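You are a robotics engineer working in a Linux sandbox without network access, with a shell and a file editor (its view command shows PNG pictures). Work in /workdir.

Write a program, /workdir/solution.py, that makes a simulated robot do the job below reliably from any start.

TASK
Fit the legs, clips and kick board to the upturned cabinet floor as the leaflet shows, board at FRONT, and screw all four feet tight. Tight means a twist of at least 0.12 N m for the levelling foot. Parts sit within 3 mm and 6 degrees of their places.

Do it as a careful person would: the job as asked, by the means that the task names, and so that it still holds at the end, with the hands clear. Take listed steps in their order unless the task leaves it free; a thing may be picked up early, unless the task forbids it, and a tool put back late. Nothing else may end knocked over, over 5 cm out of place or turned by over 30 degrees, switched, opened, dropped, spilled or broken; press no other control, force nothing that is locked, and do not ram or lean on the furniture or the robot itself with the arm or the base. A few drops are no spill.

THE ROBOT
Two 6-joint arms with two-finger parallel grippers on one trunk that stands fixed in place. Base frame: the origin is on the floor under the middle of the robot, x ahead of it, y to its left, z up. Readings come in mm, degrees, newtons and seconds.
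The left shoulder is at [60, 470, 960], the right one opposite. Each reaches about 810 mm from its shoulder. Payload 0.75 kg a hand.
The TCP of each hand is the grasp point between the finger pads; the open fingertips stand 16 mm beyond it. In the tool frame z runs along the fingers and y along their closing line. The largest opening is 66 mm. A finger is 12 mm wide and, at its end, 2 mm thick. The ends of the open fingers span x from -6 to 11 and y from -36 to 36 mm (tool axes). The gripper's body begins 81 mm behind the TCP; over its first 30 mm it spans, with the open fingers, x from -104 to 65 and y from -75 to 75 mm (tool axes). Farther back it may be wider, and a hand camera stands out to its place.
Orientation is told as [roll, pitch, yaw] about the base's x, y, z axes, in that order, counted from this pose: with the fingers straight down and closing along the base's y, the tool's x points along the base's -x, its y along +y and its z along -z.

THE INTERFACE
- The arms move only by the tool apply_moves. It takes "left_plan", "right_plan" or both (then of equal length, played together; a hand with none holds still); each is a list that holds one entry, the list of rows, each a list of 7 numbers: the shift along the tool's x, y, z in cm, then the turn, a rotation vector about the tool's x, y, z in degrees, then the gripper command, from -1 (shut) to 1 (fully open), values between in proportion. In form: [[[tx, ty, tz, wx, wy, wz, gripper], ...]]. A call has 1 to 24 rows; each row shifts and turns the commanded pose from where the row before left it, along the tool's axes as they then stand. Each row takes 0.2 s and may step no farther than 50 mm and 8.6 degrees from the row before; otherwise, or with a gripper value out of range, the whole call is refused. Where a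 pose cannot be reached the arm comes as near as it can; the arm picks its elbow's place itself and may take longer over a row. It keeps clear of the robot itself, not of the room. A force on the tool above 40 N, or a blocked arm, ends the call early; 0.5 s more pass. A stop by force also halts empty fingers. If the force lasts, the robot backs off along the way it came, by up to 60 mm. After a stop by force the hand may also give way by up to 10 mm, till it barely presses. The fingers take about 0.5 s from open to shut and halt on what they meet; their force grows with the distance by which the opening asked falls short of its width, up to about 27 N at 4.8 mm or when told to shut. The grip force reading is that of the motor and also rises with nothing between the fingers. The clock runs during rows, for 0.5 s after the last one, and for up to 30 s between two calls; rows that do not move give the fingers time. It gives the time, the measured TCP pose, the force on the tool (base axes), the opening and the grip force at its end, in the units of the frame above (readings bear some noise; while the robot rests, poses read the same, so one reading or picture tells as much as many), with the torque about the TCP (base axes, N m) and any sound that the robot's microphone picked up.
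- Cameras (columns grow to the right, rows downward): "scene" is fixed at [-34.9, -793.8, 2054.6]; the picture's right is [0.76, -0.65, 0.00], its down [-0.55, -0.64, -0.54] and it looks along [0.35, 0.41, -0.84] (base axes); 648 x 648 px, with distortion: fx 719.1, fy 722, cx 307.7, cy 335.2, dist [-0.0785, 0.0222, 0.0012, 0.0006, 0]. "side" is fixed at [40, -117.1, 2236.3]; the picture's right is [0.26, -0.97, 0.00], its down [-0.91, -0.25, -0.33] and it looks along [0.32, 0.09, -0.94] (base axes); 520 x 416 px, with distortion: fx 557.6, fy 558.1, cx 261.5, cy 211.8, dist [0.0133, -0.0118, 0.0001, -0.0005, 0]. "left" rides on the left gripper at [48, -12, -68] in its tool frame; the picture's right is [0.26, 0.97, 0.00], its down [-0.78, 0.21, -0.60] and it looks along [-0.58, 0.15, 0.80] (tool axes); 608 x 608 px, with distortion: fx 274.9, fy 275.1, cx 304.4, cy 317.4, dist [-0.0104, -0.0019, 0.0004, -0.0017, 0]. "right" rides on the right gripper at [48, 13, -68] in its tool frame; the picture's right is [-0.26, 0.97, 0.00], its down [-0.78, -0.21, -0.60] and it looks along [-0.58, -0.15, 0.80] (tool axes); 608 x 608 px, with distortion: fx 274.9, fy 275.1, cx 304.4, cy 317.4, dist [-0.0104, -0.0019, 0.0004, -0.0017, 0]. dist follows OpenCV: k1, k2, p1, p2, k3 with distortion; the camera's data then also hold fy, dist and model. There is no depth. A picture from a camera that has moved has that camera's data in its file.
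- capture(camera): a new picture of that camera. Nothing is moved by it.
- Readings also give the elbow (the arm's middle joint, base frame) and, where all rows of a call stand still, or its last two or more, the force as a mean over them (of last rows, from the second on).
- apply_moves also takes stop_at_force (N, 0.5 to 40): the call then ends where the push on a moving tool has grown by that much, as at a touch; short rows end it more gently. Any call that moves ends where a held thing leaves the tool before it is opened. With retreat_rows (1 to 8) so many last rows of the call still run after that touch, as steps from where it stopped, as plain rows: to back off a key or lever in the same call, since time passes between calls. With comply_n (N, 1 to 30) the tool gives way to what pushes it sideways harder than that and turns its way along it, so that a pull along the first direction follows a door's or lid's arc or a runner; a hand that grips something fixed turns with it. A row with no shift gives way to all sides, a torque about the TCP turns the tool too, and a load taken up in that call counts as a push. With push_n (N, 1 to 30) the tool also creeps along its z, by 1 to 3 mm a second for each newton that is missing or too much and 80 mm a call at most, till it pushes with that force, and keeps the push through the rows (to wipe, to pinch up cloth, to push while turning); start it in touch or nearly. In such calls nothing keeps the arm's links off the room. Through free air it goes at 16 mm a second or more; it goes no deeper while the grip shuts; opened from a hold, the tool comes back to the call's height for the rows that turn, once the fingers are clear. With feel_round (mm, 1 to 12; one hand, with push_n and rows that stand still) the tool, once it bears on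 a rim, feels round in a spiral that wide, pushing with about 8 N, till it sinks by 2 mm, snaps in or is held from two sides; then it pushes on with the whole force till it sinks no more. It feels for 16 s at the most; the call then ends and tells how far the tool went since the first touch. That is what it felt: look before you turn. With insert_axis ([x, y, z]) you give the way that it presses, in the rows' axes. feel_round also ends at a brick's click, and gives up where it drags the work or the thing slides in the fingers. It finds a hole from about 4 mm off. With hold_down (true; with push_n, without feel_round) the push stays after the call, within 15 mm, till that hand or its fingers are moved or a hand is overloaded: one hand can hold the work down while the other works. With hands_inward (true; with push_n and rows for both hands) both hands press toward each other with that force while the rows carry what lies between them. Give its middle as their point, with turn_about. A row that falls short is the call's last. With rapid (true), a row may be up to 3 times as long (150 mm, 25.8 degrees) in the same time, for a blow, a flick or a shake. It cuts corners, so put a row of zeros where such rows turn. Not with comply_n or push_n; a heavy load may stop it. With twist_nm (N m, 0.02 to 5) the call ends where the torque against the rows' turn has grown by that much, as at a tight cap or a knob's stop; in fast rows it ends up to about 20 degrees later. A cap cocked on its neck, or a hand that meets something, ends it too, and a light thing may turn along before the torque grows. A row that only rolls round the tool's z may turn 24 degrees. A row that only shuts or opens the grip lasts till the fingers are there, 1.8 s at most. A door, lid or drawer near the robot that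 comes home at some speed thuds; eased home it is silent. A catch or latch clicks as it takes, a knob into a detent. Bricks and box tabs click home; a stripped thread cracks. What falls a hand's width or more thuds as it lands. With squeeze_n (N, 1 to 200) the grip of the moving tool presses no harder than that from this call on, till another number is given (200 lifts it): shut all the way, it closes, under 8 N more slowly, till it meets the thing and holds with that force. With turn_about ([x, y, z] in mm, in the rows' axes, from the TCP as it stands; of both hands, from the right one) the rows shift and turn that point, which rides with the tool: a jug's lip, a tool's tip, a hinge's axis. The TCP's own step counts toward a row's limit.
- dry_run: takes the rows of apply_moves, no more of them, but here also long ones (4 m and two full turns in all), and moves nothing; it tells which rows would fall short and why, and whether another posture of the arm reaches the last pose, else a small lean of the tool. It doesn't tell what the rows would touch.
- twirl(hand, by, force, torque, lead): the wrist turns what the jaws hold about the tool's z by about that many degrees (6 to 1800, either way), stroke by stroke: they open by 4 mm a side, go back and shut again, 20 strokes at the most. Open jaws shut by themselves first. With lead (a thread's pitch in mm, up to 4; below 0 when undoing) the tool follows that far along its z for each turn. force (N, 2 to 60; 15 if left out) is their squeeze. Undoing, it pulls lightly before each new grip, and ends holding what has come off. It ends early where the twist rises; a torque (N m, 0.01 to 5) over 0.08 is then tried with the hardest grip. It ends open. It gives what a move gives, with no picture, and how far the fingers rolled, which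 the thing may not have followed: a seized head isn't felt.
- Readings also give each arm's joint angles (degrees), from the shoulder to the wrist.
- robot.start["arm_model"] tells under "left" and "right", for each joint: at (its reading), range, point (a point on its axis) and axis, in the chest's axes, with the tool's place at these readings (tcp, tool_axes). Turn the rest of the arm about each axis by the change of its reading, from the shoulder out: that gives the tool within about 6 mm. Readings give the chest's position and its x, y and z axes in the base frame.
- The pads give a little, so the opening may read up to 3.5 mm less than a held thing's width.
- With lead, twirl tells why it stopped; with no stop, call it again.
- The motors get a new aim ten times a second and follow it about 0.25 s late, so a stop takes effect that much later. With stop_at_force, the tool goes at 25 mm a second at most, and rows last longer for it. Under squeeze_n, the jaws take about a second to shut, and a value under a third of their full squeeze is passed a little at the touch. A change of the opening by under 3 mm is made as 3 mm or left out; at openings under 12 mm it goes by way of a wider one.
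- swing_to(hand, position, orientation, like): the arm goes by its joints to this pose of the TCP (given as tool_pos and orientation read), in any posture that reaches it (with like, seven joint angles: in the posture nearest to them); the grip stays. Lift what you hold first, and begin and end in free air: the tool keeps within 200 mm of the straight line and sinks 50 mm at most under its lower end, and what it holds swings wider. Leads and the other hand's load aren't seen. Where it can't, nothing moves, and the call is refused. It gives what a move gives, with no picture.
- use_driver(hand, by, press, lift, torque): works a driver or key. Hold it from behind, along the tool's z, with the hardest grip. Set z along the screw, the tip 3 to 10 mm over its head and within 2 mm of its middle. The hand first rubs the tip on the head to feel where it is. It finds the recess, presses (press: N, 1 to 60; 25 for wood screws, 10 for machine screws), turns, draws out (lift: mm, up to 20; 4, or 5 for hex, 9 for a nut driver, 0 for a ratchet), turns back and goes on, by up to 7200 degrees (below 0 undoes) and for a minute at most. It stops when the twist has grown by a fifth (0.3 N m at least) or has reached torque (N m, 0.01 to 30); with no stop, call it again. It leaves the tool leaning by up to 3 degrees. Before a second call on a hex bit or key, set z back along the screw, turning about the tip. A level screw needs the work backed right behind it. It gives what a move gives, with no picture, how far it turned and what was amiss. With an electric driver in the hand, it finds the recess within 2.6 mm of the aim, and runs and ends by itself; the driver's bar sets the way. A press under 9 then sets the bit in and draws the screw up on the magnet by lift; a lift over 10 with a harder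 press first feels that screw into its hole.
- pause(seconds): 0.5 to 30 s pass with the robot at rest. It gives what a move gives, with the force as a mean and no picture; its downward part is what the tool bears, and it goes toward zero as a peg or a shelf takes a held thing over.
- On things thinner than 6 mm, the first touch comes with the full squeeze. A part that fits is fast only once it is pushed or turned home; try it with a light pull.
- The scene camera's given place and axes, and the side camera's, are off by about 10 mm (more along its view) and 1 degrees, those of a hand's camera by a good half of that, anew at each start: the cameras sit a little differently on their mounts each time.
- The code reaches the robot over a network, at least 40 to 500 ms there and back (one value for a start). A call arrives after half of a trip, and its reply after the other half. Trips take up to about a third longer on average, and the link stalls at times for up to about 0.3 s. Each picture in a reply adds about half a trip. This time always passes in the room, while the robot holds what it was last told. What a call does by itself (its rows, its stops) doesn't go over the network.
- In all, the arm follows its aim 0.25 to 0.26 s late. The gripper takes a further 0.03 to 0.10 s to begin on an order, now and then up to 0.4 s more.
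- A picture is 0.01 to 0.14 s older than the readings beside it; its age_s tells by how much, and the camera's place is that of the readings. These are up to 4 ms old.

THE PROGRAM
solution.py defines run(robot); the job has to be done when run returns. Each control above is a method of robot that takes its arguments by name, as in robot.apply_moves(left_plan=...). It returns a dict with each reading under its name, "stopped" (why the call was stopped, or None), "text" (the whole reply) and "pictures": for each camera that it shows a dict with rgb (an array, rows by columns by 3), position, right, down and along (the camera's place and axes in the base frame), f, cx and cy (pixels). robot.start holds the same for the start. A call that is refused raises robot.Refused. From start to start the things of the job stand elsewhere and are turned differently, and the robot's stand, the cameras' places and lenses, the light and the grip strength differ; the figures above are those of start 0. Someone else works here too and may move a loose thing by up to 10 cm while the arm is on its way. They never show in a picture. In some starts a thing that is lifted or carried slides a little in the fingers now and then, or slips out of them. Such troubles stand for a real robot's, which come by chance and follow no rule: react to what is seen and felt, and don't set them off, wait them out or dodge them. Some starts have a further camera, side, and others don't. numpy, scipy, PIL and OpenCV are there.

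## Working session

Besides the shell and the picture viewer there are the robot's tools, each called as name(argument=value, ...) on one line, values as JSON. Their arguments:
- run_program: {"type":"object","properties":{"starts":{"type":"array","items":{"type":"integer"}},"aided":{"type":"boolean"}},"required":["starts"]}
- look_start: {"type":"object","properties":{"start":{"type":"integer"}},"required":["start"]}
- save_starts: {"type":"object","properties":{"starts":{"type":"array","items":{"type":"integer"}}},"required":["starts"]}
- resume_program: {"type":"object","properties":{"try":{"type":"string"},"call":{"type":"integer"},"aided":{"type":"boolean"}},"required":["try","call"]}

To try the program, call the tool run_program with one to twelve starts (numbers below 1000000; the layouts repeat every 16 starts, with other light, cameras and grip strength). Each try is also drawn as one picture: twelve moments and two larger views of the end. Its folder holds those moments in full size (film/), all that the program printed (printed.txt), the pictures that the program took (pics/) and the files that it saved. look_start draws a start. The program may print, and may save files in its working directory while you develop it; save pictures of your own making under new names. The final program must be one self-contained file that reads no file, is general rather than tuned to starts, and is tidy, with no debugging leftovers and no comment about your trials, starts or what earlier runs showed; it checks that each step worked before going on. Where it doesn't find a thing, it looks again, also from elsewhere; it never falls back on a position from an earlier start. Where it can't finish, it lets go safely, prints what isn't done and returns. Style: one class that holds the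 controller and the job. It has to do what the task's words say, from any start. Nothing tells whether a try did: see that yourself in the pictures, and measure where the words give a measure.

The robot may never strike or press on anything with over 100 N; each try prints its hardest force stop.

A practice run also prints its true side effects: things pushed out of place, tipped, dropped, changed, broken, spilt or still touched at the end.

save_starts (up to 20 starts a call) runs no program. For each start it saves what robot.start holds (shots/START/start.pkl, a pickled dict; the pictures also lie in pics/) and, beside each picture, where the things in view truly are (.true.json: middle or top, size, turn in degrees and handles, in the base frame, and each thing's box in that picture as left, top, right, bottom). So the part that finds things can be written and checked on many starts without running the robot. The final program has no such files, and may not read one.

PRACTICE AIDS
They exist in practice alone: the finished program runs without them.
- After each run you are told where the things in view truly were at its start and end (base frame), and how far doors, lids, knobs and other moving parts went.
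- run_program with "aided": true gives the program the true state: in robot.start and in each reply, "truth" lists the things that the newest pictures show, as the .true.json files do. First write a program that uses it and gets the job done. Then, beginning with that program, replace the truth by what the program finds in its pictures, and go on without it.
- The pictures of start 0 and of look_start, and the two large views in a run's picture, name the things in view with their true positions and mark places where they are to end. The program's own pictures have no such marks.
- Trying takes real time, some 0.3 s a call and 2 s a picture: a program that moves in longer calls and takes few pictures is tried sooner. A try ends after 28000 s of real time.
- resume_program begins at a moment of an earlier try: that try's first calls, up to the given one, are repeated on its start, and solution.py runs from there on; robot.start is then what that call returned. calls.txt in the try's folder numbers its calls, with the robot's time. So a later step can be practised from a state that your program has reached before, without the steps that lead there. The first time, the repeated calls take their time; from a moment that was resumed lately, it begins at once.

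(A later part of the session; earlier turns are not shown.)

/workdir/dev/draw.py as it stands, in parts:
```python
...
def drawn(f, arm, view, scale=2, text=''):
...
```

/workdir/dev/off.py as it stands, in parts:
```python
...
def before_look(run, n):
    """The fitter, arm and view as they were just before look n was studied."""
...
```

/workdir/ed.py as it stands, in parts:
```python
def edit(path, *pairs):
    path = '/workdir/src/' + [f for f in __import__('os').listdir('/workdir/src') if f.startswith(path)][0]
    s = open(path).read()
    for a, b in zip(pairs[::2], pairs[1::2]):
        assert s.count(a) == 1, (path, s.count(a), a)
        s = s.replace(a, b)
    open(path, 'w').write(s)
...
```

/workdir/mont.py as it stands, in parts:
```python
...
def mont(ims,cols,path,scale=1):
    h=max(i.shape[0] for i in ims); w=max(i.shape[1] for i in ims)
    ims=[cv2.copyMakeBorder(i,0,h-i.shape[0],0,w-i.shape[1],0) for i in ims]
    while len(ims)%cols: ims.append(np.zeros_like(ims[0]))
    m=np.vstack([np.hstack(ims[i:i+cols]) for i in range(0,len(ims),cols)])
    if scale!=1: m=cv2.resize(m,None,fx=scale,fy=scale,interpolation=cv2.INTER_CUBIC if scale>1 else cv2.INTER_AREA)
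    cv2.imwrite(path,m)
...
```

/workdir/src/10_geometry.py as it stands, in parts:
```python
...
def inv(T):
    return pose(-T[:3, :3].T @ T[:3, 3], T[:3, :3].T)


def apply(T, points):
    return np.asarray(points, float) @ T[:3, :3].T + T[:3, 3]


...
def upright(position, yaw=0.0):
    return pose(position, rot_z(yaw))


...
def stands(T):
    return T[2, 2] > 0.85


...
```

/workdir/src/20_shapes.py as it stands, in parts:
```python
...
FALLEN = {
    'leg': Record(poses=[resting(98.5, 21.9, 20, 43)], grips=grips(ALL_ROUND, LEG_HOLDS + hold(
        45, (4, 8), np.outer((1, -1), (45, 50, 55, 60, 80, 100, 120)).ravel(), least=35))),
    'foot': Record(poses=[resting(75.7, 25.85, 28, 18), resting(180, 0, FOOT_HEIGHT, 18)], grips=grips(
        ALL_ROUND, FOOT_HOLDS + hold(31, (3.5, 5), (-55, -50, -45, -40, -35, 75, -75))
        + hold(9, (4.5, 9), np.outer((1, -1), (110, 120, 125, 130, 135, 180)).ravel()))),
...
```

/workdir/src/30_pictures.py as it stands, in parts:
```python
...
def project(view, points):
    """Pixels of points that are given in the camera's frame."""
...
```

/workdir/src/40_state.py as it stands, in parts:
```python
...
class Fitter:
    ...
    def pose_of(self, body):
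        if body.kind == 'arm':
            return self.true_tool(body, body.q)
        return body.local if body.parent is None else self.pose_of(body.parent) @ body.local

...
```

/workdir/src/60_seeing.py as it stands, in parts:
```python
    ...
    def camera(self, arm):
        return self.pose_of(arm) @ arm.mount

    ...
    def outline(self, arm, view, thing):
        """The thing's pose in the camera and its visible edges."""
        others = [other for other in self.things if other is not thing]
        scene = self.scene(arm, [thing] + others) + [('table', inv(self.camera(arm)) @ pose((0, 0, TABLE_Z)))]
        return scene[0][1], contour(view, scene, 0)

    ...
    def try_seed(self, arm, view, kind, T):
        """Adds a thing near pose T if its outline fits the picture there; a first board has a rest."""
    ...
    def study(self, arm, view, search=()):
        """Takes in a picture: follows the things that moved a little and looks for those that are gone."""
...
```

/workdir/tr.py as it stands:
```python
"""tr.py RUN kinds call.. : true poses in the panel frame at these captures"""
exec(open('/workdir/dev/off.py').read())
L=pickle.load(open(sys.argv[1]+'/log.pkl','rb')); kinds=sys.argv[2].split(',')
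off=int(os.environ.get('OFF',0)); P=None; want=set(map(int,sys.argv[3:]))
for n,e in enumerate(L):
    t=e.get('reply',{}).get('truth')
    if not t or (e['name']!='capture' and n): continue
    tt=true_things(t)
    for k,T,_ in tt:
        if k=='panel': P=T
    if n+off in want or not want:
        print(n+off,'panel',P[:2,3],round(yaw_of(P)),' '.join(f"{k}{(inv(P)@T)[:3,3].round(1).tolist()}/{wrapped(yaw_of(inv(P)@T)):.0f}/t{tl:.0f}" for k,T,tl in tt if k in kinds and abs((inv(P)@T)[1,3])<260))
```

```bash
cd /workdir; cat sum.sh seg.sh fits.py dev/full.py dev/drop.py dev/wrap.py; ./sum.sh runs/019_start37 | tail -30
```

```text
#!/bin/bash
# sum.sh RUNDIR... : plans, drops and setbacks in short
for d in "$@"; do echo "== $d"; grep -E 'SETBACK|DROP|Traceback|Error|search|plan |CHECKPOINT [rf]|like inf|!!' $d/debug.txt | grep -v 'torque grew' | sed -E 's/ +/ /g; s/([0-9])\.[0-9]+/\1/g; s/ time [0-9]+//; s/ call [0-9]+//; s/CHECKPOINT/OK/' | cut -c1-${W:-120} | awk '{k=$0; sub(/^\[[0-9]+\] /,"",k); if(k==p){n++} else {if(n) printf " x%d", n+1; n=0; printf "\n%s", $0}; p=k} END{if(n) printf " x%d", n+1; print ""}'; done
#!/bin/bash
# seg.sh RUNDIR from to [exclude regex]
awk -F'[][]' -v a=$2 -v b=$3 '$2>=a && $2<=b' $1/debug.txt | grep -vE "${4:-settle|seed|again}" | cut -c1-${W:-160}
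import sys,glob,cv2
from mont import mont
d=sys.argv[1]; cols=int(sys.argv[2]); sc=float(sys.argv[3]); ims=[]
for n in sys.argv[4:]:
    for p in sorted(glob.glob(f'{d}/st/fit_{int(n):04d}_*.jpg')): ims.append(cv2.imread(p))
mont(ims,cols,'v/a.png',sc)
"""full.py RUN cols scale n ... -> re-studies looks with the present source and draws them"""
exec(open('/workdir/dev/off.py').read())
VERBOSE=bool(os.environ.get('V'))
run=sys.argv[1]; ims=[]; S=float(sys.argv[3])
for a in sys.argv[4:]:
    if '/' in a: run=a; continue
    f,arm,view=before_look(run,int(a)); f.study(arm,view,view.search)
    txt=' '.join(f'{t.kind[:2]}{i}{"H" if t is arm.held else ""}:{t.share:.2f}/{t.points}{"?" * t.doubt}' for i, t in enumerate(f.things) if t.points)
    print(a,txt); ims.append(drawn(f,arm,view,S,run[-7:]+' '+a)[:int(float(os.environ.get('H',540))*S)])
mont(ims,int(sys.argv[2]),'v/a.png',1)

# ---- development: a short job with deliberate drops
ORDER[:] = [('leg', ('rear', 'right')), ('leg', ('front', 'left')), ('clip', ('front', 'left')), ('foot', ('rear', 'right')), ('foot', ('front', 'left'))]
_carry = Fitter.carry; _do = Fitter.do
Fitter.screw = lambda self, step: None
Fitter.inspect = lambda self, steps: None
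Fitter.clear_board = lambda self: None
def carry(self, arm, place, height):
    step = next(s for s in self.steps if not s.done)
    if not getattr(step, 'dropped', 0):
        step.dropped = 1
        rng = np.random.default_rng(int(abs(self.pose_of(arm)[0, 3]) * 1000))
        up = raised(self.pose_of(arm), rng.uniform(50, 100)); goal = self.tool_at(arm, place, height)
        way = (goal[:3, 3] - up[:3, 3]) * (1, 1, 0); s = rng.uniform(0.1, 0.8)
        self.shift(arm, up)
        path = self.line(arm, up, pose(way * s) @ up, 20); aims = self.aims(arm, path)[0]; w = self.width(arm)
        log('DROP', step.name, (pose(way * s) @ up)[:3, 3])
        self.send(arm, [(a, 0) for a in aims[:-2]] + [(a, min(w + 8, 66)) for a in aims[-2:]] + [(None, min(w + 8, 66))] * 2 + [(None, 0)] * 4)
        self.set_fingers(arm, 0, 5)
    _carry(self, arm, place, height)
Fitter.carry = carry

# ---- development: logging, checkpoints, drawings
import gzip
LOG = open('debug.txt', 'w'); R = None
def log(*a):
    print(f'[{R.n}]' if R else '', *[round(float(x), 2) if isinstance(x, (float, np.floating)) else x for x in a], file=LOG, flush=True)
exec(open('/workdir/dev/draw.py').read())
def state_of(f): return {k: v for k, v in f.__dict__.items() if k != 'robot'}
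_study = Fitter.study; _capture = Fitter.capture
def capture(self, arm):
    v = _capture(self, arm); v.n = R.n; return v
def study(self, arm, view, search=()):
    os.makedirs('st', exist_ok=True)
    with gzip.open(f'st/{view.n:04d}.pkl.gz', 'wb', 1) as o: pickle.dump((state_of(self), arm.side, view.read, view.opening, list(search)), o)
    t0 = time.process_time(); _study(self, arm, view, search)
    log('  look', view.n, arm.side, f'{time.process_time() - t0:.1f}s', ' '.join(f'{t.kind[:2]}{i}{"H" if t is arm.held else ""}:{t.share:.2f}/{t.points}{"?" * t.doubt}' for i, t in enumerate(self.things) if t.points or t.doubt))
    if arm.held: log('       in hand', untwist(arm.held.local))
    cv2.imwrite(f'st/fit_{view.n:04d}_0.jpg', drawn(self, arm, view, 1.5, str(view.n))[:800], [1, 88])
Fitter.study = study; Fitter.capture = capture
def checkpoint(f, name):
    name = name.replace(' ', '_')
    pickle.dump((R.n, state_of(f)), open(f'cp_{R.n:04d}_{name}.pkl', 'wb')); log('CHECKPOINT', name, 'call', R.n, 'time', f.reading['time'])
    R.save()
def begin(robot):
    global R
    R = Recorder(robot)
    if robot.start['time'] > 0.5:
        f = Fitter.__new__(Fitter); R.n, d = pickle.load(open(open('/workdir/resume.txt').read().strip(), 'rb')); f.__dict__.update(d); f.robot = R
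        log('resumed', f.reading['time'], robot.start['time'])
    else:
        f = Fitter(R)
    return f
def run(robot):
    f = begin(robot)
    try:
        f.work()
    except Exception:
        log(traceback.format_exc()); print(traceback.format_exc()[-600:])
    finally:
        R.save()
        print('calls', R.n, 'time', f.reading['time'], 'undone', [s.name for s in f.steps if not s.done], 'failures', sum(s.failures for s in f.steps))
[153] DROP front left clip [478 237 866]
[154] SETBACK a clip slipped out of the fingers
[156] search ['clip']
[158] search ['board'] x3
[164] plan front left clip [625 372 750. ] left 8 tilt 5 z 20 None
[192] OK front_left_clip
[192] plan rear right foot [ 605 -189 750] right 7 tilt 40 z 37 None
[206] DROP rear right foot [ 620 -129 859 ]
[207] SETBACK a foot slipped out of the fingers
[209] search ['foot']
[212] plan rear right foot [ 611 -165 750. ] right 5 tilt 40 z 37 None
[234] OK rear_right_foot
[234] plan front left foot [ 675 -174 749] right 9 tilt 45 z 37 None
[244] DROP front left foot [592 -53 884 ]
[245] SETBACK a foot slipped out of the fingers
[247] search ['foot'] x2
[251] plan front left foot [ 638 -169 767] right 13 tilt 55 z 36 None
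[254] SETBACK a foot is not where it was
[256] search ['foot']
[259] plan front left foot [ 639 -170 766] right 13 tilt 55 z 36 None
[262] SETBACK a foot is not where it was
[264] search ['foot']
[267] plan front left foot [ 639 -170 766] right 13 tilt 55 z 36 None
[270] SETBACK a foot is not where it was
[272] search ['foot']
[275] plan front left foot [ 639 -171 766] right 13 tilt 55 z 36 None
[278] SETBACK a foot is not where it was
[280] search ['foot']
[283] plan front left foot [ 638 -171 766] right 13 tilt 55 z 36 None
[286] SETBACK a foot is not where it was
```

```bash
cd /workdir; W=200 ./seg.sh runs/019_start37 245 263 settle; python3 fits.py runs/019_start37 2 0.9 248 251 254 258; python3 tr.py runs/019_start37 foot 251 254
```

```text
[245] SETBACK a foot slipped out of the fingers
[247] search ['foot']
[249]     again panel 59.7 -200.4 135.8 0.93
[249]     seed foot [ 617. -157.] 0.45 73
[249]     seed foot [ 521. -322.] 0.1 83
[249]     seed foot [471.12 139.86] 0.0 0
[249]     seed foot [ 588.15 -152.49] 0.44 103
[249]     seed foot [ 621.85 -161.51] 0.54 90
[249]     seed foot [ 647.33 -184.33] 0.52 92
[249]     seed foot [ 622.67 -159.67] 0.38 99
[249]     seed foot [ 510.49 -284.15] 0.43 74
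[249]     seed foot [ 519.51 -317.85] 0.47 57
[249]     seed foot [ 479.28 -291.89] 0.3 60
[249]     seed foot [ 496.72 -322.11] 0.15 55
[249]     seed foot [ 626. -163.] 0.65 60
[249]     seed foot [ 626. -163.] 0.63 59
[249]     seed foot [ 527. -334.] 0.11 81
[249]     seed foot [ 527. -334.] 0.11 81
[249]   look 249 right 3.5s pa0:0.93/417 cl3:0.98/44 le4:1.00/100 le5:1.00/69 fo6:0.70/91 le8:0.97/29 fo11:0.84/104
[249] search ['foot']
[251]     seed foot [ 623. -157.] 0.5 96
[251]     seed foot [471.23 140.24] 0.0 0
[251]     seed foot [ 648.85 -167.51] 0.71 65
[251]     seed foot [488.   -16.56] 0.7 50
[251]   look 251 right 1.8s pa0:0.96/513 re2:0.85/48 cl3:0.97/64 le4:0.98/117 le5:1.00/101 fo6:0.82/110 fo7:0.83/42 le8:1.00/45 le9:0.57/21 fo11:0.75/103 fo12:0.71/65 fo13:0.70/50
[251] plan front left foot [ 638.08 -169.3   767.33] right 13.28 tilt 55.0 z 36.73 None
[254]     again foot 15.9 -44.6 -44.6 0.25
[254]     again foot 7.5 -30.2 -30.2 0.17
[254]     seed leg [ 614. -175.] 0.3 50
[254]     seed foot [ 623. -166.] 0.11 54
[254]     seed foot [471.39 139.94] 0.0 0
[254]     seed foot [ 645.85 -161.49] 0.15 62
[254]     seed foot [ 612.15 -170.51] 0.11 79
[254]     seed foot [ 629. -157.] 0.09 34
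[254]     seed foot [ 629. -157.] 0.23 31
[254]   look 254 right 4.1s pa0:0.94/347 le5:1.00/42 fo7:0.80/40 le8:0.96/25 fo12:0.18/106? fo13:0.06/50?
[254] SETBACK a foot is not where it was
[256] search ['foot']
[259]     again foot 11.1 -7.8 -5.0 0.54
[259]     again foot 6.75 -20.8 -20.8 0.3
[259]     seed foot [ 599. -334.] 0.19 77
[259]     seed foot [471.43 139.85] 0.0 0
[259]   look 259 right 3.8s pa0:0.99/152 le4:1.00/56 le5:1.00/43 fo6:0.68/85 fo7:0.73/79 fo12:0.50/74 fo13:0.03/38?
[259] plan front left foot [ 639.13 -170.63  766.53] right 13.49 tilt 55.0 z 36.73 None
[262]     again foot 15.9 -49.6 -49.6 0.23
[262]     again foot 6.75 -22.6 -22.6 0.18
[262]     seed leg [ 614. -175.] 0.15 48
[262]     seed foot [ 623. -169.] 0.16 56
[262]     seed foot [471.55 139.76] 0.0 0
[262]     seed foot [ 620.   -210.44] 0.29 72
[262]     seed foot [ 620.   -175.56] 0.0 59
[262]     seed foot [ 610.89 -160.28] 0.06 66
[262]     seed foot [ 641.11 -177.72] 0.36 33
[262]     seed foot [ 629. -157.] 0.43 35
[262]     seed foot [ 629. -157.] 0.55 31
[262]   look 262 right 4.1s pa0:0.93/317 le5:0.97/38 fo7:0.86/43 fo12:0.19/106? fo13:0.07/40??
[262] SETBACK a foot is not where it was
251 panel [542.  47.] 7 foot[88.9, -104.6, 91.0]/-41/t0 foot[56.2, -215.5, 0.0]/-165/t180
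254 panel [542.  47.] 7 foot[88.9, -104.6, 91.0]/-41/t0 foot[56.2, -215.5, 0.0]/-165/t180
```

View /workdir/v/a.png

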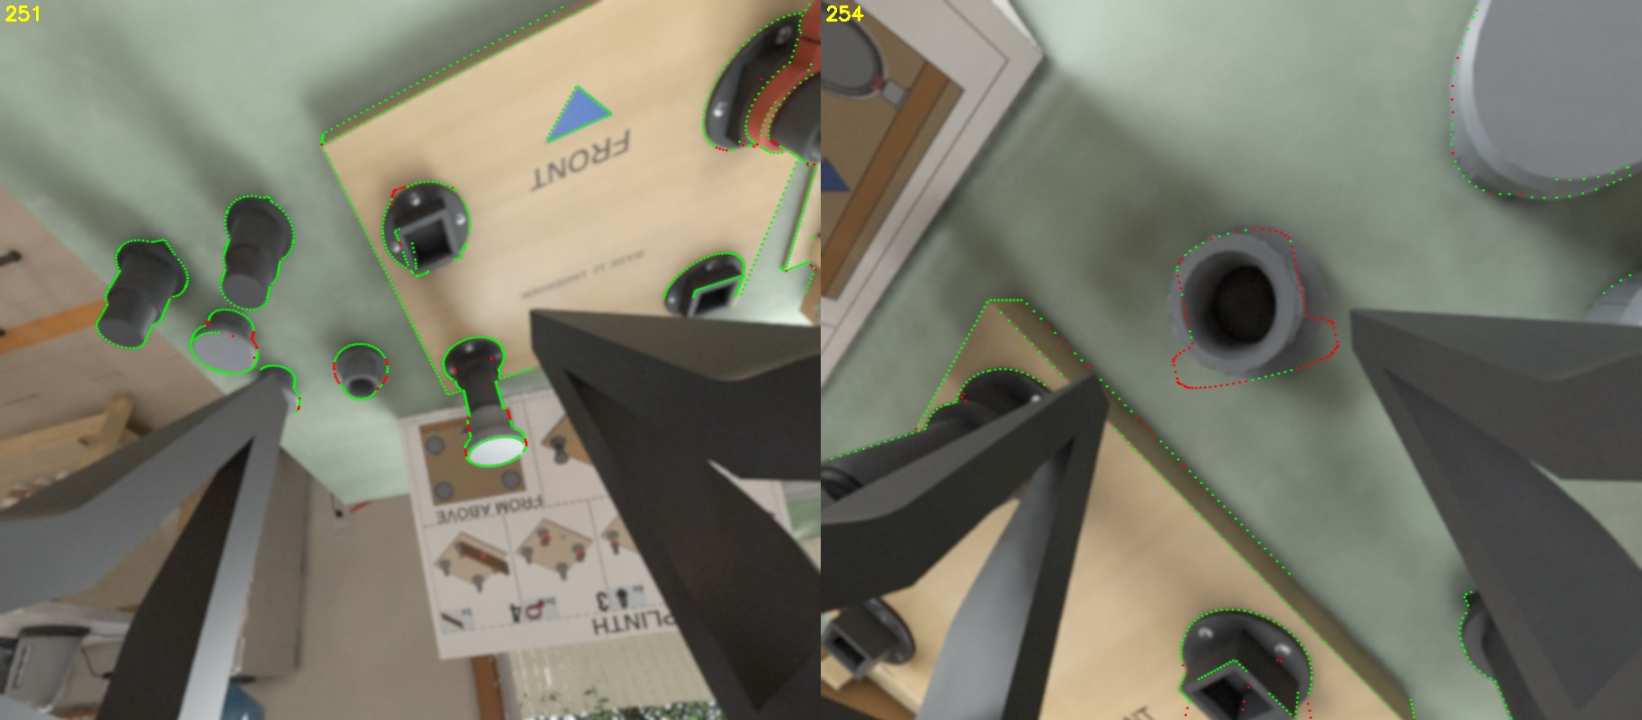

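```bash
cd /workdir; grep -l 'slipped\|left the tool' runs/01[468]*/debug.txt; grep -n 'slipped\|left the tool' runs/01[468]*/debug.txt | cut -c1-220; cat dev/slides.py; python3 dev/slides.py runs/018_start* 2>/dev/null | tail -30
```

```text
runs/018_start29/debug.txt
runs/018_start30/debug.txt
runs/018_start29/debug.txt:930:[806] !! stopped: stopped in row 19 (right hand): the held thing left the tool; the commanded pose is now the measured one
runs/018_start29/debug.txt:931:[807] SETBACK stopped in row 19 (right hand): the held thing left the tool; the commanded pose is now the measured one
runs/018_start30/debug.txt:108:[88] !! stopped: stopped in row 9 (right hand): the held thing left the tool; the commanded pose is now the measured one
runs/018_start30/debug.txt:109:[89] SETBACK a leg slipped out of the fingers
runs/018_start30/debug.txt:305:[165] !! stopped: stopped in row 6 (right hand): the held thing left the tool; the commanded pose is now the measured one
runs/018_start30/debug.txt:306:[166] SETBACK a leg slipped out of the fingers
exec(open('/workdir/dev/off.py').read())
import re
for run in sys.argv[1:]:
    last=None; out=[]
    for l in open(run+'/debug.txt'):
        if '  width' in l: last=None
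        if '  look' in l: m=re.search(r' (\w\w)\d+H:(\S+)',l); info=m.groups() if m else None
        if 'in hand' in l:
            v=np.array(l[l.rindex('[')+1:l.rindex(']')].split(),float); T=twist(v)
            if last is not None:
                d=untwist(T@inv(last)); d[:3]=T[:3,3]-last[:3,3]
                if np.abs(d[:3]).max()>1.3 or np.abs(d[3:]).max()>2.5: out.append(f'{l.split()[0]} {info} {d.round(1)}')
            last=T
    print(run[-2:],' | '.join(out))
22 [110] ('le', '0.80/81') [ 2.2  0.3  5.3 -0.3 -2.6  0.4] | [133] ('le', '0.88/86') [ 1.9  0.5  2.8 -0.  -0.2  1.1]
23 [392] ('fo', '0.91/79') [-1.4 -0.3  0.6  0.5  0.2 -0.2] | [578] ('fo', '0.66/76') [-0.4 -0.  -3.3  0.3 -2.7 -0.3]
24 [39] ('le', '0.71/99') [ 0.9 -0.7  1.5 -0.1 -0.9 -1.3] | [95] ('le', '0.89/81') [ 1.9 -0.  -1.8 -0.   3.  -0.2]
25 
26 [442] ('fo', '0.75/71') [-1.2  0.2  1.  -0.1 -3.1  0.3] | [447] ('fo', '0.76/72') [-1.2  0.1  0.7 -0.3 -2.6  0.1] | [452] ('fo', '0.73/73') [-1.2 -0.2  5.7 -0.5  0.8 -0.5]
27 [261] ('bo', '0.97/69') [ 2.2 -1.2  0.7  0.9  1.7 -0.2] | [279] ('bo', '0.63/67') [ 2.3 -0.2 -0.6  0.1 -0.9 -0.1]
28 [85] ('le', '0.80/69') [ 8.9 -0.4 11.   0.1  0.6 -0. ] | [164] ('cl', '0.97/87') [ 0.4  0.1  0.5 -0.2 -3.6  0.1]
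29 [156] ('cl', '0.84/76') [ 0.   0.2 -0.4 -0.1 -3.1 -0.4] | [229] ('bo', '0.89/55') [-0.6  0.1  5.9 -0.1 -0.7  0.1]
30 
31 
32 [264] ('bo', '0.73/70') [ 6.2 -0.  -7.4  0.3  3.1 -0.5]
33 [214] ('bo', '1.00/50') [ 0.   0.1  5.3 -0.1  0.3 -0.2] | [255] ('fo', '0.82/80') [ 1.3  0.2 -0.  -0.4 -0.   0.2]
```

```bash
cd /workdir; for s in 36 39 40 41; do ./sum.sh runs/019_start$s; done 2>&1 | cut -c1-100
```

```text
== runs/019_start36

[26] plan rear right leg [ 419 -219 750. ] right 1 tilt 40 z 48 None
[39] DROP rear right leg [ 486 -182 905]
[40] !! heard thud, thud, thud
[40] SETBACK a leg slipped out of the fingers
[42] search ['leg'] x30
[106] plan rear right leg [ 416 -304 750. ] right 2 tilt 35 z 48 None
[132] OK rear_right_leg
[132] search ['leg'] x30
[196] plan front left leg [ 504 -297 749] right 2 tilt 45 z 49 None
[208] DROP front left leg [482 -76 911]
[209] SETBACK a leg slipped out of the fingers
[211] search ['leg'] x30
[276] plan front left leg [ 509 -219 749] right 2 tilt 45 z 49 None
[304] OK front_left_leg
[304] plan front left clip [415 319 750] left 2 tilt 10 z 20 None
[316] DROP front left clip [437 218 843]
[317] SETBACK a clip slipped out of the fingers
[319] search ['leg', 'clip']
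[321] search ['leg'] x3
[327] plan front left clip [620 323 750. ] left 2 tilt 15 z 20 None
[358] OK front_left_clip
[358] plan rear right foot [ 684 -297 750. ] right 1 tilt 30 z 37 None
[371] DROP rear right foot [ 661 -229 875]
[372] SETBACK a foot slipped out of the fingers
[374] search ['leg', 'foot']
[376] search ['leg'] x3
[382] plan rear right foot [ 578 -312 750] right 1 tilt 30 z 37 None
[405] OK rear_right_foot
[405] plan front left foot [ 579 -222 750. ] right 3 tilt 40 z 37 None
[416] DROP front left foot [ 543 -126 888]
[417] SETBACK a foot slipped out of the fingers
[419] search ['leg', 'foot']
[421] search ['leg'] x3
[427] plan front left foot [ 513 -208 786] right 20 tilt 125 z 0 [-133 -284 18 39 68 -50]
[449] plan front left foot [ 675 -264 750] right 3 tilt 40 z 37 None
[479] OK front_left_foot
== runs/019_start39

[26] plan rear right leg [ 409 -226 750. ] right 3 tilt 45 z 49 None
[40] DROP rear right leg [ 516 -179 906]
[41] SETBACK a leg slipped out of the fingers
[43] search ['leg']
[45] plan rear right leg [ 409 -302 750] right 4 tilt 45 z 49 None
[68] OK rear_right_leg
[68] plan front left leg [ 391 -247 774] right 13 tilt 80 z 50 [-241 -241 24 -25 96. 22]
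[84] DROP front left leg [ 431 -268 844]
[85] SETBACK a leg slipped out of the fingers
[87] search ['leg']
[89] plan front left leg [ 461 -284 774] right 6 tilt 55 z 52 None
[92] SETBACK a leg is not where it was
[94] search ['leg']
[96] plan front left leg [ 462. -283 773] right 6 tilt 55 z 52 None
[98] SETBACK a leg is not where it was
[100] search ['leg']
[102] plan front left leg [ 391 -245 774] right 13 tilt 80 z 50 [-241 -241 24 -25 96. 22]
[121] plan front left leg [ 351 -289 774] right 3 tilt 60 z 52 None
[134] like inf
[144] plan front left leg [ 500 -311 750. ] right 2 tilt 45 z 49 None
[170] OK front_left_leg
[170] plan front left clip [569 300 750. ] left 3 tilt 10 z 20 None
[184] DROP front left clip [562 271 850]
[185] SETBACK a clip slipped out of the fingers
[187] search ['clip']
[189] plan front left clip [572 301 750. ] left 3 tilt 10 z 20 None
[224] SETBACK the front left clip does not sit right
[226] plan front left clip [486 77 793] left 8 tilt 10 z 20 None
[228] plan front left clip [487 77 793] left 11 tilt 10 z 20 None
[231] plan front left clip [487 78 792] left 5 tilt 10 z 20 None
[244] OK front_left_clip
[244] plan rear right foot [ 687 -308 749] right 6 tilt 40 z 37 None
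[257] DROP rear right foot [ 667 -173 865]
[258] SETBACK a foot slipped out of the fingers
[260] search ['foot'] x11
[284] plan rear right foot [ 587 -320 750] right 6 tilt 40 z 37 None
[309] OK rear_right_foot
[309] plan front left foot [ 690 -238 749] right 5 tilt 40 z 37 None
[323] DROP front left foot [ 648 -172 875]
[324] SETBACK a foot slipped out of the fingers
[326] search ['foot']
[328] plan front left foot [ 597 -230 749] right 9 tilt 40 z 43 None
[356] OK front_left_foot
== runs/019_start40

[26] plan rear right leg [ 502 -315 750. ] right 1 tilt 40 z 48 None
[40] DROP rear right leg [ 615 -146 867]
[41] SETBACK a leg slipped out of the fingers
[43] search ['leg']
[45] plan rear right leg [ 439 -255 774] right 7 tilt 55 z 52 None
[70] OK rear_right_leg
[70] plan front left leg [ 401 -278 750. ] right 5 tilt 50 z 49 None
[84] DROP front left leg [ 421 -217 904]
[85] !! heard thud
[85] SETBACK a leg slipped out of the fingers
[87] plan front left leg [ 503 -211 750. ] right 5 tilt 50 z 49 None
[114] OK front_left_leg
[114] plan front left clip [591 322 750. ] left 2 tilt 10 z 20 None
[118] SETBACK a clip is not where it was
[120] plan front left clip [552 366 750] left 2 tilt 10 z 20 None
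[122] plan front left clip [552 365 750] left 3 tilt 10 z 20 None
[133] DROP front left clip [535 231 857]
[134] SETBACK a clip slipped out of the fingers
[136] search ['clip']
[138] plan front left clip [540 280 750. ] left 4 tilt 15 z 20 None
[166] OK front_left_clip
[166] plan rear right foot [ 593 -293 750. ] right 2 tilt 35 z 37 None
[180] DROP rear right foot [ 607 -246 864]
[181] SETBACK a foot slipped out of the fingers
[183] search ['foot']
[185] plan rear right foot [ 603 -285 750. ] right 2 tilt 35 z 37 None
[210] OK rear_right_foot
[210] plan front left foot [ 594 -199 750] right 6 tilt 50 z 36 None
[220] DROP front left foot [ 571 -109 859]
[221] SETBACK a foot slipped out of the fingers
[222] !! heard thud, thud, thud
[223] search ['foot'] x5
[233] plan front left foot [ 593 -284 768] right 14 tilt 110 z 10 [-102 -300. 18 -0. 75 -0. ]
[254] plan front left foot [ 438 -276 768] right 4 tilt 50 z 36 None
[277] OK front_left_foot
== runs/019_start41

[26] plan rear right leg [ 367 -108 749] right 2 tilt 45 z 49 None
[39] DROP rear right leg [ 543 -108. 888]
[40] SETBACK a leg slipped out of the fingers
[42] search ['leg']
[44] plan rear right leg [514 -48 791] left 11 tilt 55 z 46 [-165. 200. 0. -0. 0. 30.]
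[67] plan rear right leg [366 160 749] right 2 tilt 45 z 49 None
[97] OK rear_right_leg
[97] plan front left leg [ 443 -322 749] right 2 tilt 40 z 48 None
[109] DROP front left leg [469 -96 905]
[110] SETBACK a leg slipped out of the fingers
[112] search ['leg'] x4
[120] plan front left leg [ 476 -139 793] right 17 tilt 120 z 44 [-247 -300. 24 -0. 98 -0. ]
[127] SETBACK a leg is not between the fingers
[129] search ['leg']
[131] plan front left leg [ 474 -143 795] right 17 tilt 100 z 47 [-247 -300. 24 -0. 98 -0. ]
[153] plan front left leg [ 360 -349 774 ] right 3 tilt 55 z 52 None
[181] OK front_left_leg
[181] plan front left clip [642 302 750] left 3 tilt 20 z 20 None
[196] DROP front left clip [617 263 836]
[197] SETBACK a clip slipped out of the fingers
[199] search ['clip']
[201] plan front left clip [510 289 750. ] left 4 tilt 20 z 20 None
[228] OK front_left_clip
[228] plan rear right foot [ 584 -296 750] right 4 tilt 40 z 37 None
[231] SETBACK a foot is not where it was
[233] search ['foot']
[235] plan rear right foot [ 669 -322 750. ] right 4 tilt 40 z 37 None
[249] DROP rear right foot [ 666 -255 866]
[250] SETBACK a foot slipped out of the fingers
[252] search ['foot']
[254] plan rear right foot [ 667 -294 750. ] right 6 tilt 40 z 37 None
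[283] OK rear_right_foot
[283] search ['foot']
[286] plan front left foot [ 643 -228 749] right 5 tilt 35 z 37 None
[301] DROP front left foot [ 580 -100 896]
[302] SETBACK a foot slipped out of the fingers
[304] search ['foot']
[306] plan front left foot [ 599 -138 768. ] right 3 tilt 40 z 37 None
[336] OK front_left_foot
```

```bash
cd /workdir; W=200 ./seg.sh runs/018_start30 70 100; echo; W=200 ./seg.sh runs/018_start30 150 170; sed -n '86,90p;163,167p' runs/018_start30/calls.txt | cut -c1-200
```

```text
[73]   look 73 left 0.5s pa0:0.98/93 bo1:0.93/94 le6:0.77/65 fo12:0.85/66
[73]    offset rear left leg [-1.22  0.83 -0.2   0.66  0.5  -0.25] 0.77 65
[73] CHECKPOINT rear_left_leg call 73 time 149.1
[73] plan rear right leg [ 446.06 -260.91  749.99] right 2.4 tilt 40.0 z 48.93 None
[76]   look 76 right 1.7s pa0:0.97/352 le5:0.87/95 le7:0.97/75 le8:1.00/42 fo9:0.83/47 fo10:0.81/27 fo11:0.88/112 fo12:0.88/41
[76]    approach [ 0.13  0.45  0.    0.   -0.01  0.02] 33.52
[80]   look 80 right 0.7s pa0:0.89/152 le5:0.84/43 le7:0.83/114 fo9:0.70/23
[85]    width 29.4 32.7
[87]   look 87 right 0.7s pa0:0.93/119 le5:0.93/54 le7H:0.76/95
[87]        in hand [  32.35    1.29   35.39   -1.36 -139.57    1.12]
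[87]    like 1.72
[87] CHECKPOINT held_rear_right_leg call 87 time 178.5
[88] !! stopped: stopped in row 9 (right hand): the held thing left the tool; the commanded pose is now the measured one
[89] SETBACK a leg slipped out of the fingers
[91] search ['leg']
[93]   look 93 right 2.8s pa0:0.97/440 le5:0.95/84 le7:1.00/65 fo8:0.71/84 fo9:0.70/83 fo10:0.55/89 fo11:0.71/92
[93] search ['leg']
[95]   look 95 right 1.9s pa0:0.96/380 le5:0.90/62 le6:0.92/64 le7:0.91/97 fo8:0.74/98 fo9:0.75/96 fo10:0.76/106 fo11:0.62/107
[95] search ['leg']
[97]   look 97 right 2.8s pa0:0.89/527 le5:1.00/87 le7:0.99/86 fo8:0.63/51 fo9:0.76/88 fo10:0.81/104 fo11:0.88/100
[97] search ['leg']
[99]   look 99 right 3.0s pa0:0.88/650 re2:0.90/89 le5:0.99/116 le7:0.94/103 fo8:0.62/55 fo11:0.62/94
[99] search ['leg']

[150]   look 150 left 1.7s re2:0.86/58 cl3:0.90/188 cl4:1.00/37
[150] search ['leg']
[152]   look 152 left 1.9s bo1:1.00/21
[152] plan rear right leg [ 505.92 -334.71  750.  ] right 1.32 tilt 45.0 z 49.12 None
[155]   look 155 right 1.5s pa0:0.75/122 le5:0.88/76 le7:0.94/90 fo8:0.91/46 fo9:0.95/41 fo10:0.90/97 fo11:0.84/19
[155]    approach [-0.12  0.3   0.    0.   -0.01  0.01] 33.5
[160]   look 160 right 0.7s pa0:0.81/70 le5:0.83/123 le7:0.98/52 fo10:0.90/60
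[162]    width 30.0 32.9
[164]   look 164 right 0.8s pa0:0.87/95 le5H:0.74/91 le7:1.00/59
[164]        in hand [  35.04    1.1    33.63   10.68 -134.51   -3.76]
[164]    like 0.39
[164] CHECKPOINT held_rear_right_leg call 164 time 353.9
[165] !! stopped: stopped in row 6 (right hand): the held thing left the tool; the commanded pose is now the measured one
[166] SETBACK a leg slipped out of the fingers
[168] search ['leg']
[170]   look 170 right 3.6s pa0:0.98/367 le6:1.00/84 fo7:0.76/86 fo8:0.76/75 fo9:0.71/103 fo10:0.53/109
[170] search ['leg']
86 178.5 s apply_moves
87 178.7 s capture
88 182.6 s apply_moves
89 183.4 s swing_to
90 185.4 s apply_moves
163 353.9 s apply_moves
164 354.1 s capture
165 357.6 s apply_moves
166 358.5 s swing_to
167 360.4 s apply_moves
```

```bash
cd /workdir; cat > /tmp/e.py <<'EOF'
from ed import *
edit('60', """        others = [other for other in self.things if other is not thing]
""", """        others = [other for other in self.things if other is not thing and (other.fitted or not other.doubt)]
""")
EOF
python3 /tmp/e.py 2>&1 || PYTHONPATH=/workdir python3 /tmp/e.py; cat ed.py; cat dev/off.py | head -60; V=1 python3 dev/full.py runs/019_start37 2 1 254 262 runs/019_start38 249 257 | cut -c1-150
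```

```text
def edit(path, *pairs):
    path = '/workdir/src/' + [f for f in __import__('os').listdir('/workdir/src') if f.startswith(path)][0]
    s = open(path).read()
    for a, b in zip(pairs[::2], pairs[1::2]):
        assert s.count(a) == 1, (path, s.count(a), a)
        s = s.replace(a, b)
    open(path, 'w').write(s)
def swap(path, start, end, new):
    """Replaces the text from the start marker up to (not including) the end marker."""
    path = '/workdir/src/' + [f for f in __import__('os').listdir('/workdir/src') if f.startswith(path)][0]
    s = open(path).read(); assert s.count(start) == 1, (s.count(start), start)
    i = s.index(start); j = s.index(end, i + 1) if end else len(s)
    open(path, 'w').write(s[:i] + new + s[j:])
"""Offline helpers: load the program and a recorded run."""
import glob, pickle, sys, time, os
import numpy as np, cv2
sys.path.insert(0, '/workdir')
from mont import mont, gam, plot
for f in sorted(glob.glob('/workdir/src/*.py')): pass
exec(compile(''.join(open(f).read() for f in sorted(glob.glob('/workdir/src/*.py'))), 'src', 'exec'))
exec(open('/workdir/dev/draw.py').read())
np.set_printoptions(precision=2, suppress=True, linewidth=200)

def load(run):
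    L = pickle.load(open(run + '/log.pkl', 'rb'))
    files = {c: sorted(glob.glob(run + f'/pics/*_{c}.png'), key=lambda f: int(os.path.basename(f).split('_')[0])) for c in ('left', 'right')}
    for n, e in enumerate(L):
        for c, p in e.get('reply', {}).get('pictures', {}).items():
            if c in ('left', 'right'):
                p['file'] = files[c].pop(0); p['rgb'] = cv2.imread(p['file'])[..., ::-1].copy()
    return L

class Fake:
    class Refused(Exception): pass
    def __init__(s, L): s.L = L; s.start = L[0]['reply']; s.n = 0
    def __getattr__(s, name):
        def call(**k):
            s.n += 1; e = s.L[s.n]; assert e['name'] == name, (s.n, name, e['name'])
            if 'refused' in e: raise s.Refused(e['refused'])
            return e['reply']
        return call

def views_of(f, L):
    out = {a.side: [] for a in f.arms}
    for n, e in enumerate(L):
        if e['name'] == 'capture':
            arm = f.arms[e['args']['camera'] == 'right']; f.robot.n = n - 1
            v = f.capture(arm); v.n = n; out[arm.side].append(v)
        elif 'reply' in e: f.reading = e['reply']
    return out

def start_truth(n):
    import json
    T = {}
    for p in glob.glob(f'/workdir/shots/{n % 16}/pics/*.true.json'):
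        for t in json.load(open(p))['things']: T[(t['name'], tuple(t['centre']))] = t
    tt = true_things(T.values()); tt.sort(key=lambda t: ['panel', 'board', 'rest', 'leg', 'foot', 'clip'].index(t[0]))
    return tt

import gzip
def log(*a): print(*[round(float(x), 2) if isinstance(x, (float, np.floating)) else x for x in a]) if VERBOSE else None
VERBOSE = False
def looks(run): return sorted(int(os.path.basename(p)[:4]) for p in glob.glob(run + '/st/*.pkl.gz'))
_cache = {}
def before_look(run, n):
    """The fitter, arm and view as they were just before look n was studied."""
    if run not in _cache:
        L = pickle.load(open(run + '/log.pkl', 'rb')); first = 0
        m = [l for l in open(run + '/debug.txt') if 'resumed' in l]
        if m: first = int(m[0][1:m[0].index(']')])
        files = {c: sorted(glob.glob(run + f'/pics/*_{c}.png'), key=lambda f: int(os.path.basename(f).split('_')[0])) for c in ('left', 'right')}
        pics = {}
        for k in range(len(L) - 1, 0, -1):
    again foot 15.9 -44.6 -44.6 0.25
    again foot 7.5 -30.2 -30.2 0.17
    seed leg [ 614. -175.] 0.29 63
    seed foot [ 623. -166.] 0.13 61
    seed foot [471.39 139.94] 0.0 0
    seed foot [ 645.85 -161.49] 0.13 103
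    seed foot [ 612.15 -170.51] 0.29 106
    seed foot [ 629. -157.] 0.59 59
    seed foot [ 629. -157.] 0.58 59
254 pa0:0.94/347 le5:1.00/42 fo7:0.80/40 le8:0.96/25 fo12:0.18/106? fo13:0.06/50?
    again foot 15.9 -48.6 -48.6 0.23
    again foot 6.75 -22.6 -22.6 0.26
    seed leg [ 614. -175.] 0.07 44
    seed foot [ 623. -169.] 0.11 62
    seed foot [471.56 139.76] 0.0 0
    seed foot [ 620.   -210.44] 0.09 92
    seed foot [ 620.   -175.56] 0.07 90
    seed foot [ 610.89 -160.28] 0.33 109
    seed foot [ 641.11 -177.72] 0.19 111
    seed foot [ 629. -157.] 0.59 59
    seed foot [ 629. -157.] 0.59 59
262 pa0:0.94/367 le5:0.97/38 fo7:0.86/43 fo12:0.21/106? fo13:0.07/41??
    again foot 11.55 -14.8 14.6 0.8
    again foot 14.7 -25.2 -35.0 0.29
    seed foot [459.88  88.69] 0.0 0
249 pa0:0.95/330 le2:0.91/32 fo3:0.80/61 le8:1.00/37 le9:0.70/50 fo12:0.36/98
    again foot 12.15 0.4 7.8 0.7
    again leg 14.1 5.4 11.2 0.75
    seed foot [ 737. -229.] 0.4 72
    seed foot [ 851. -256.] 0.31 99
    seed foot [459.49  88.79] 0.18 33
257 pa0:0.91/431 cl1:0.96/110 le2:0.95/20 fo3:0.59/81 fo4:0.93/107 re6:0.88/94 le7:0.68/53 le8:0.93/98 le9:0.67/94 fo11:0.73/51 fo12:0.73/84
```

```bash
cd /workdir; cat dev/draw.py; cat > dev/u1.py <<'EOF'
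exec(open('/workdir/dev/off.py').read())
VERBOSE=True
ims=[]
for run,n,p in (('runs/019_start37',254,(629,-157)),('runs/019_start37',251,(626,-160)),('runs/019_start37',259,(626,-160))):
    f,arm,view=before_look(run,n); f.things=[t for t in f.things if not (t.kind=='foot' and not stands(f.pose_of(t)))]
    f.study(arm,view,())
    GOOD_FIT=0.1
    t=f.try_seed(arm,view,'foot',upright((*p,750))@FALLEN['foot'].poses[1])
    GOOD_FIT=0.68
    c=project(view,apply(inv(f.camera(arm)),[(*p,770)]))[0].astype(int)
    im=drawn(f,arm,view,4,''); ims.append(im[max(0,4*(c[1]-70)):4*(c[1]+70),max(0,4*(c[0]-70)):4*(c[0]+70)])
mont(ims,3,'v/a.png',1)
EOF
python3 dev/u1.py
```

```text
NAMES = {'cabinet floor panel': 'panel', 'cabinet leg': 'leg', 'kick board clip': 'clip', 'oak kick board': 'board', 'levelling foot': 'foot', 'board rest': 'rest'}
MIDDLE = dict(panel=(0, 0, 19), leg=(0, 0, 43), clip=(-11.75, 0, 7), board=(7.75, 0, 46), foot=(0, 0, 18), rest=(0, 0, 13))
def true_things(truth):
    out = []
    for t in truth:
        k = NAMES.get(t['name'])
        if k: out.append((k, upright(t['centre'], t['yaw'] + 90) @ pose(-np.array(MIDDLE[k])), t.get('tilt', 0)))
    return out
def drawn(f, arm, view, scale=2, text=''):
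    im = (255 * (view.image[..., ::-1] / 255.) ** 0.7).astype(np.uint8)
    im = cv2.resize(im, None, fx=scale, fy=scale, interpolation=cv2.INTER_CUBIC)
    scene = f.scene(arm) + [('table', inv(f.camera(arm)) @ pose((0, 0, TABLE_Z)))]
    P = lambda p: tuple(np.round(((p + 0.5) * scale - 0.5) * 8).astype(int).tolist())
    for i in range(len(f.things)):
        o = contour(view, scene, i)
        if len(o.points) < 3: continue
        r = edge_rows(view, scene[i][1], o, 2); px = project(view, r.points)
        for p, ok in zip(px, r.fits):
            cv2.circle(im, P(p), 6, (0, 255, 0) if ok else (0, 0, 255), -1, cv2.LINE_AA, 3)
    cv2.putText(im, text, (5, 22), 0, 0.7, (0, 255, 255), 2)
    return im
    seed foot [ 629. -157.] 0.51 61
    seed foot [ 626. -160.] 0.84 83
    seed foot [ 626. -160.] 0.83 46
```

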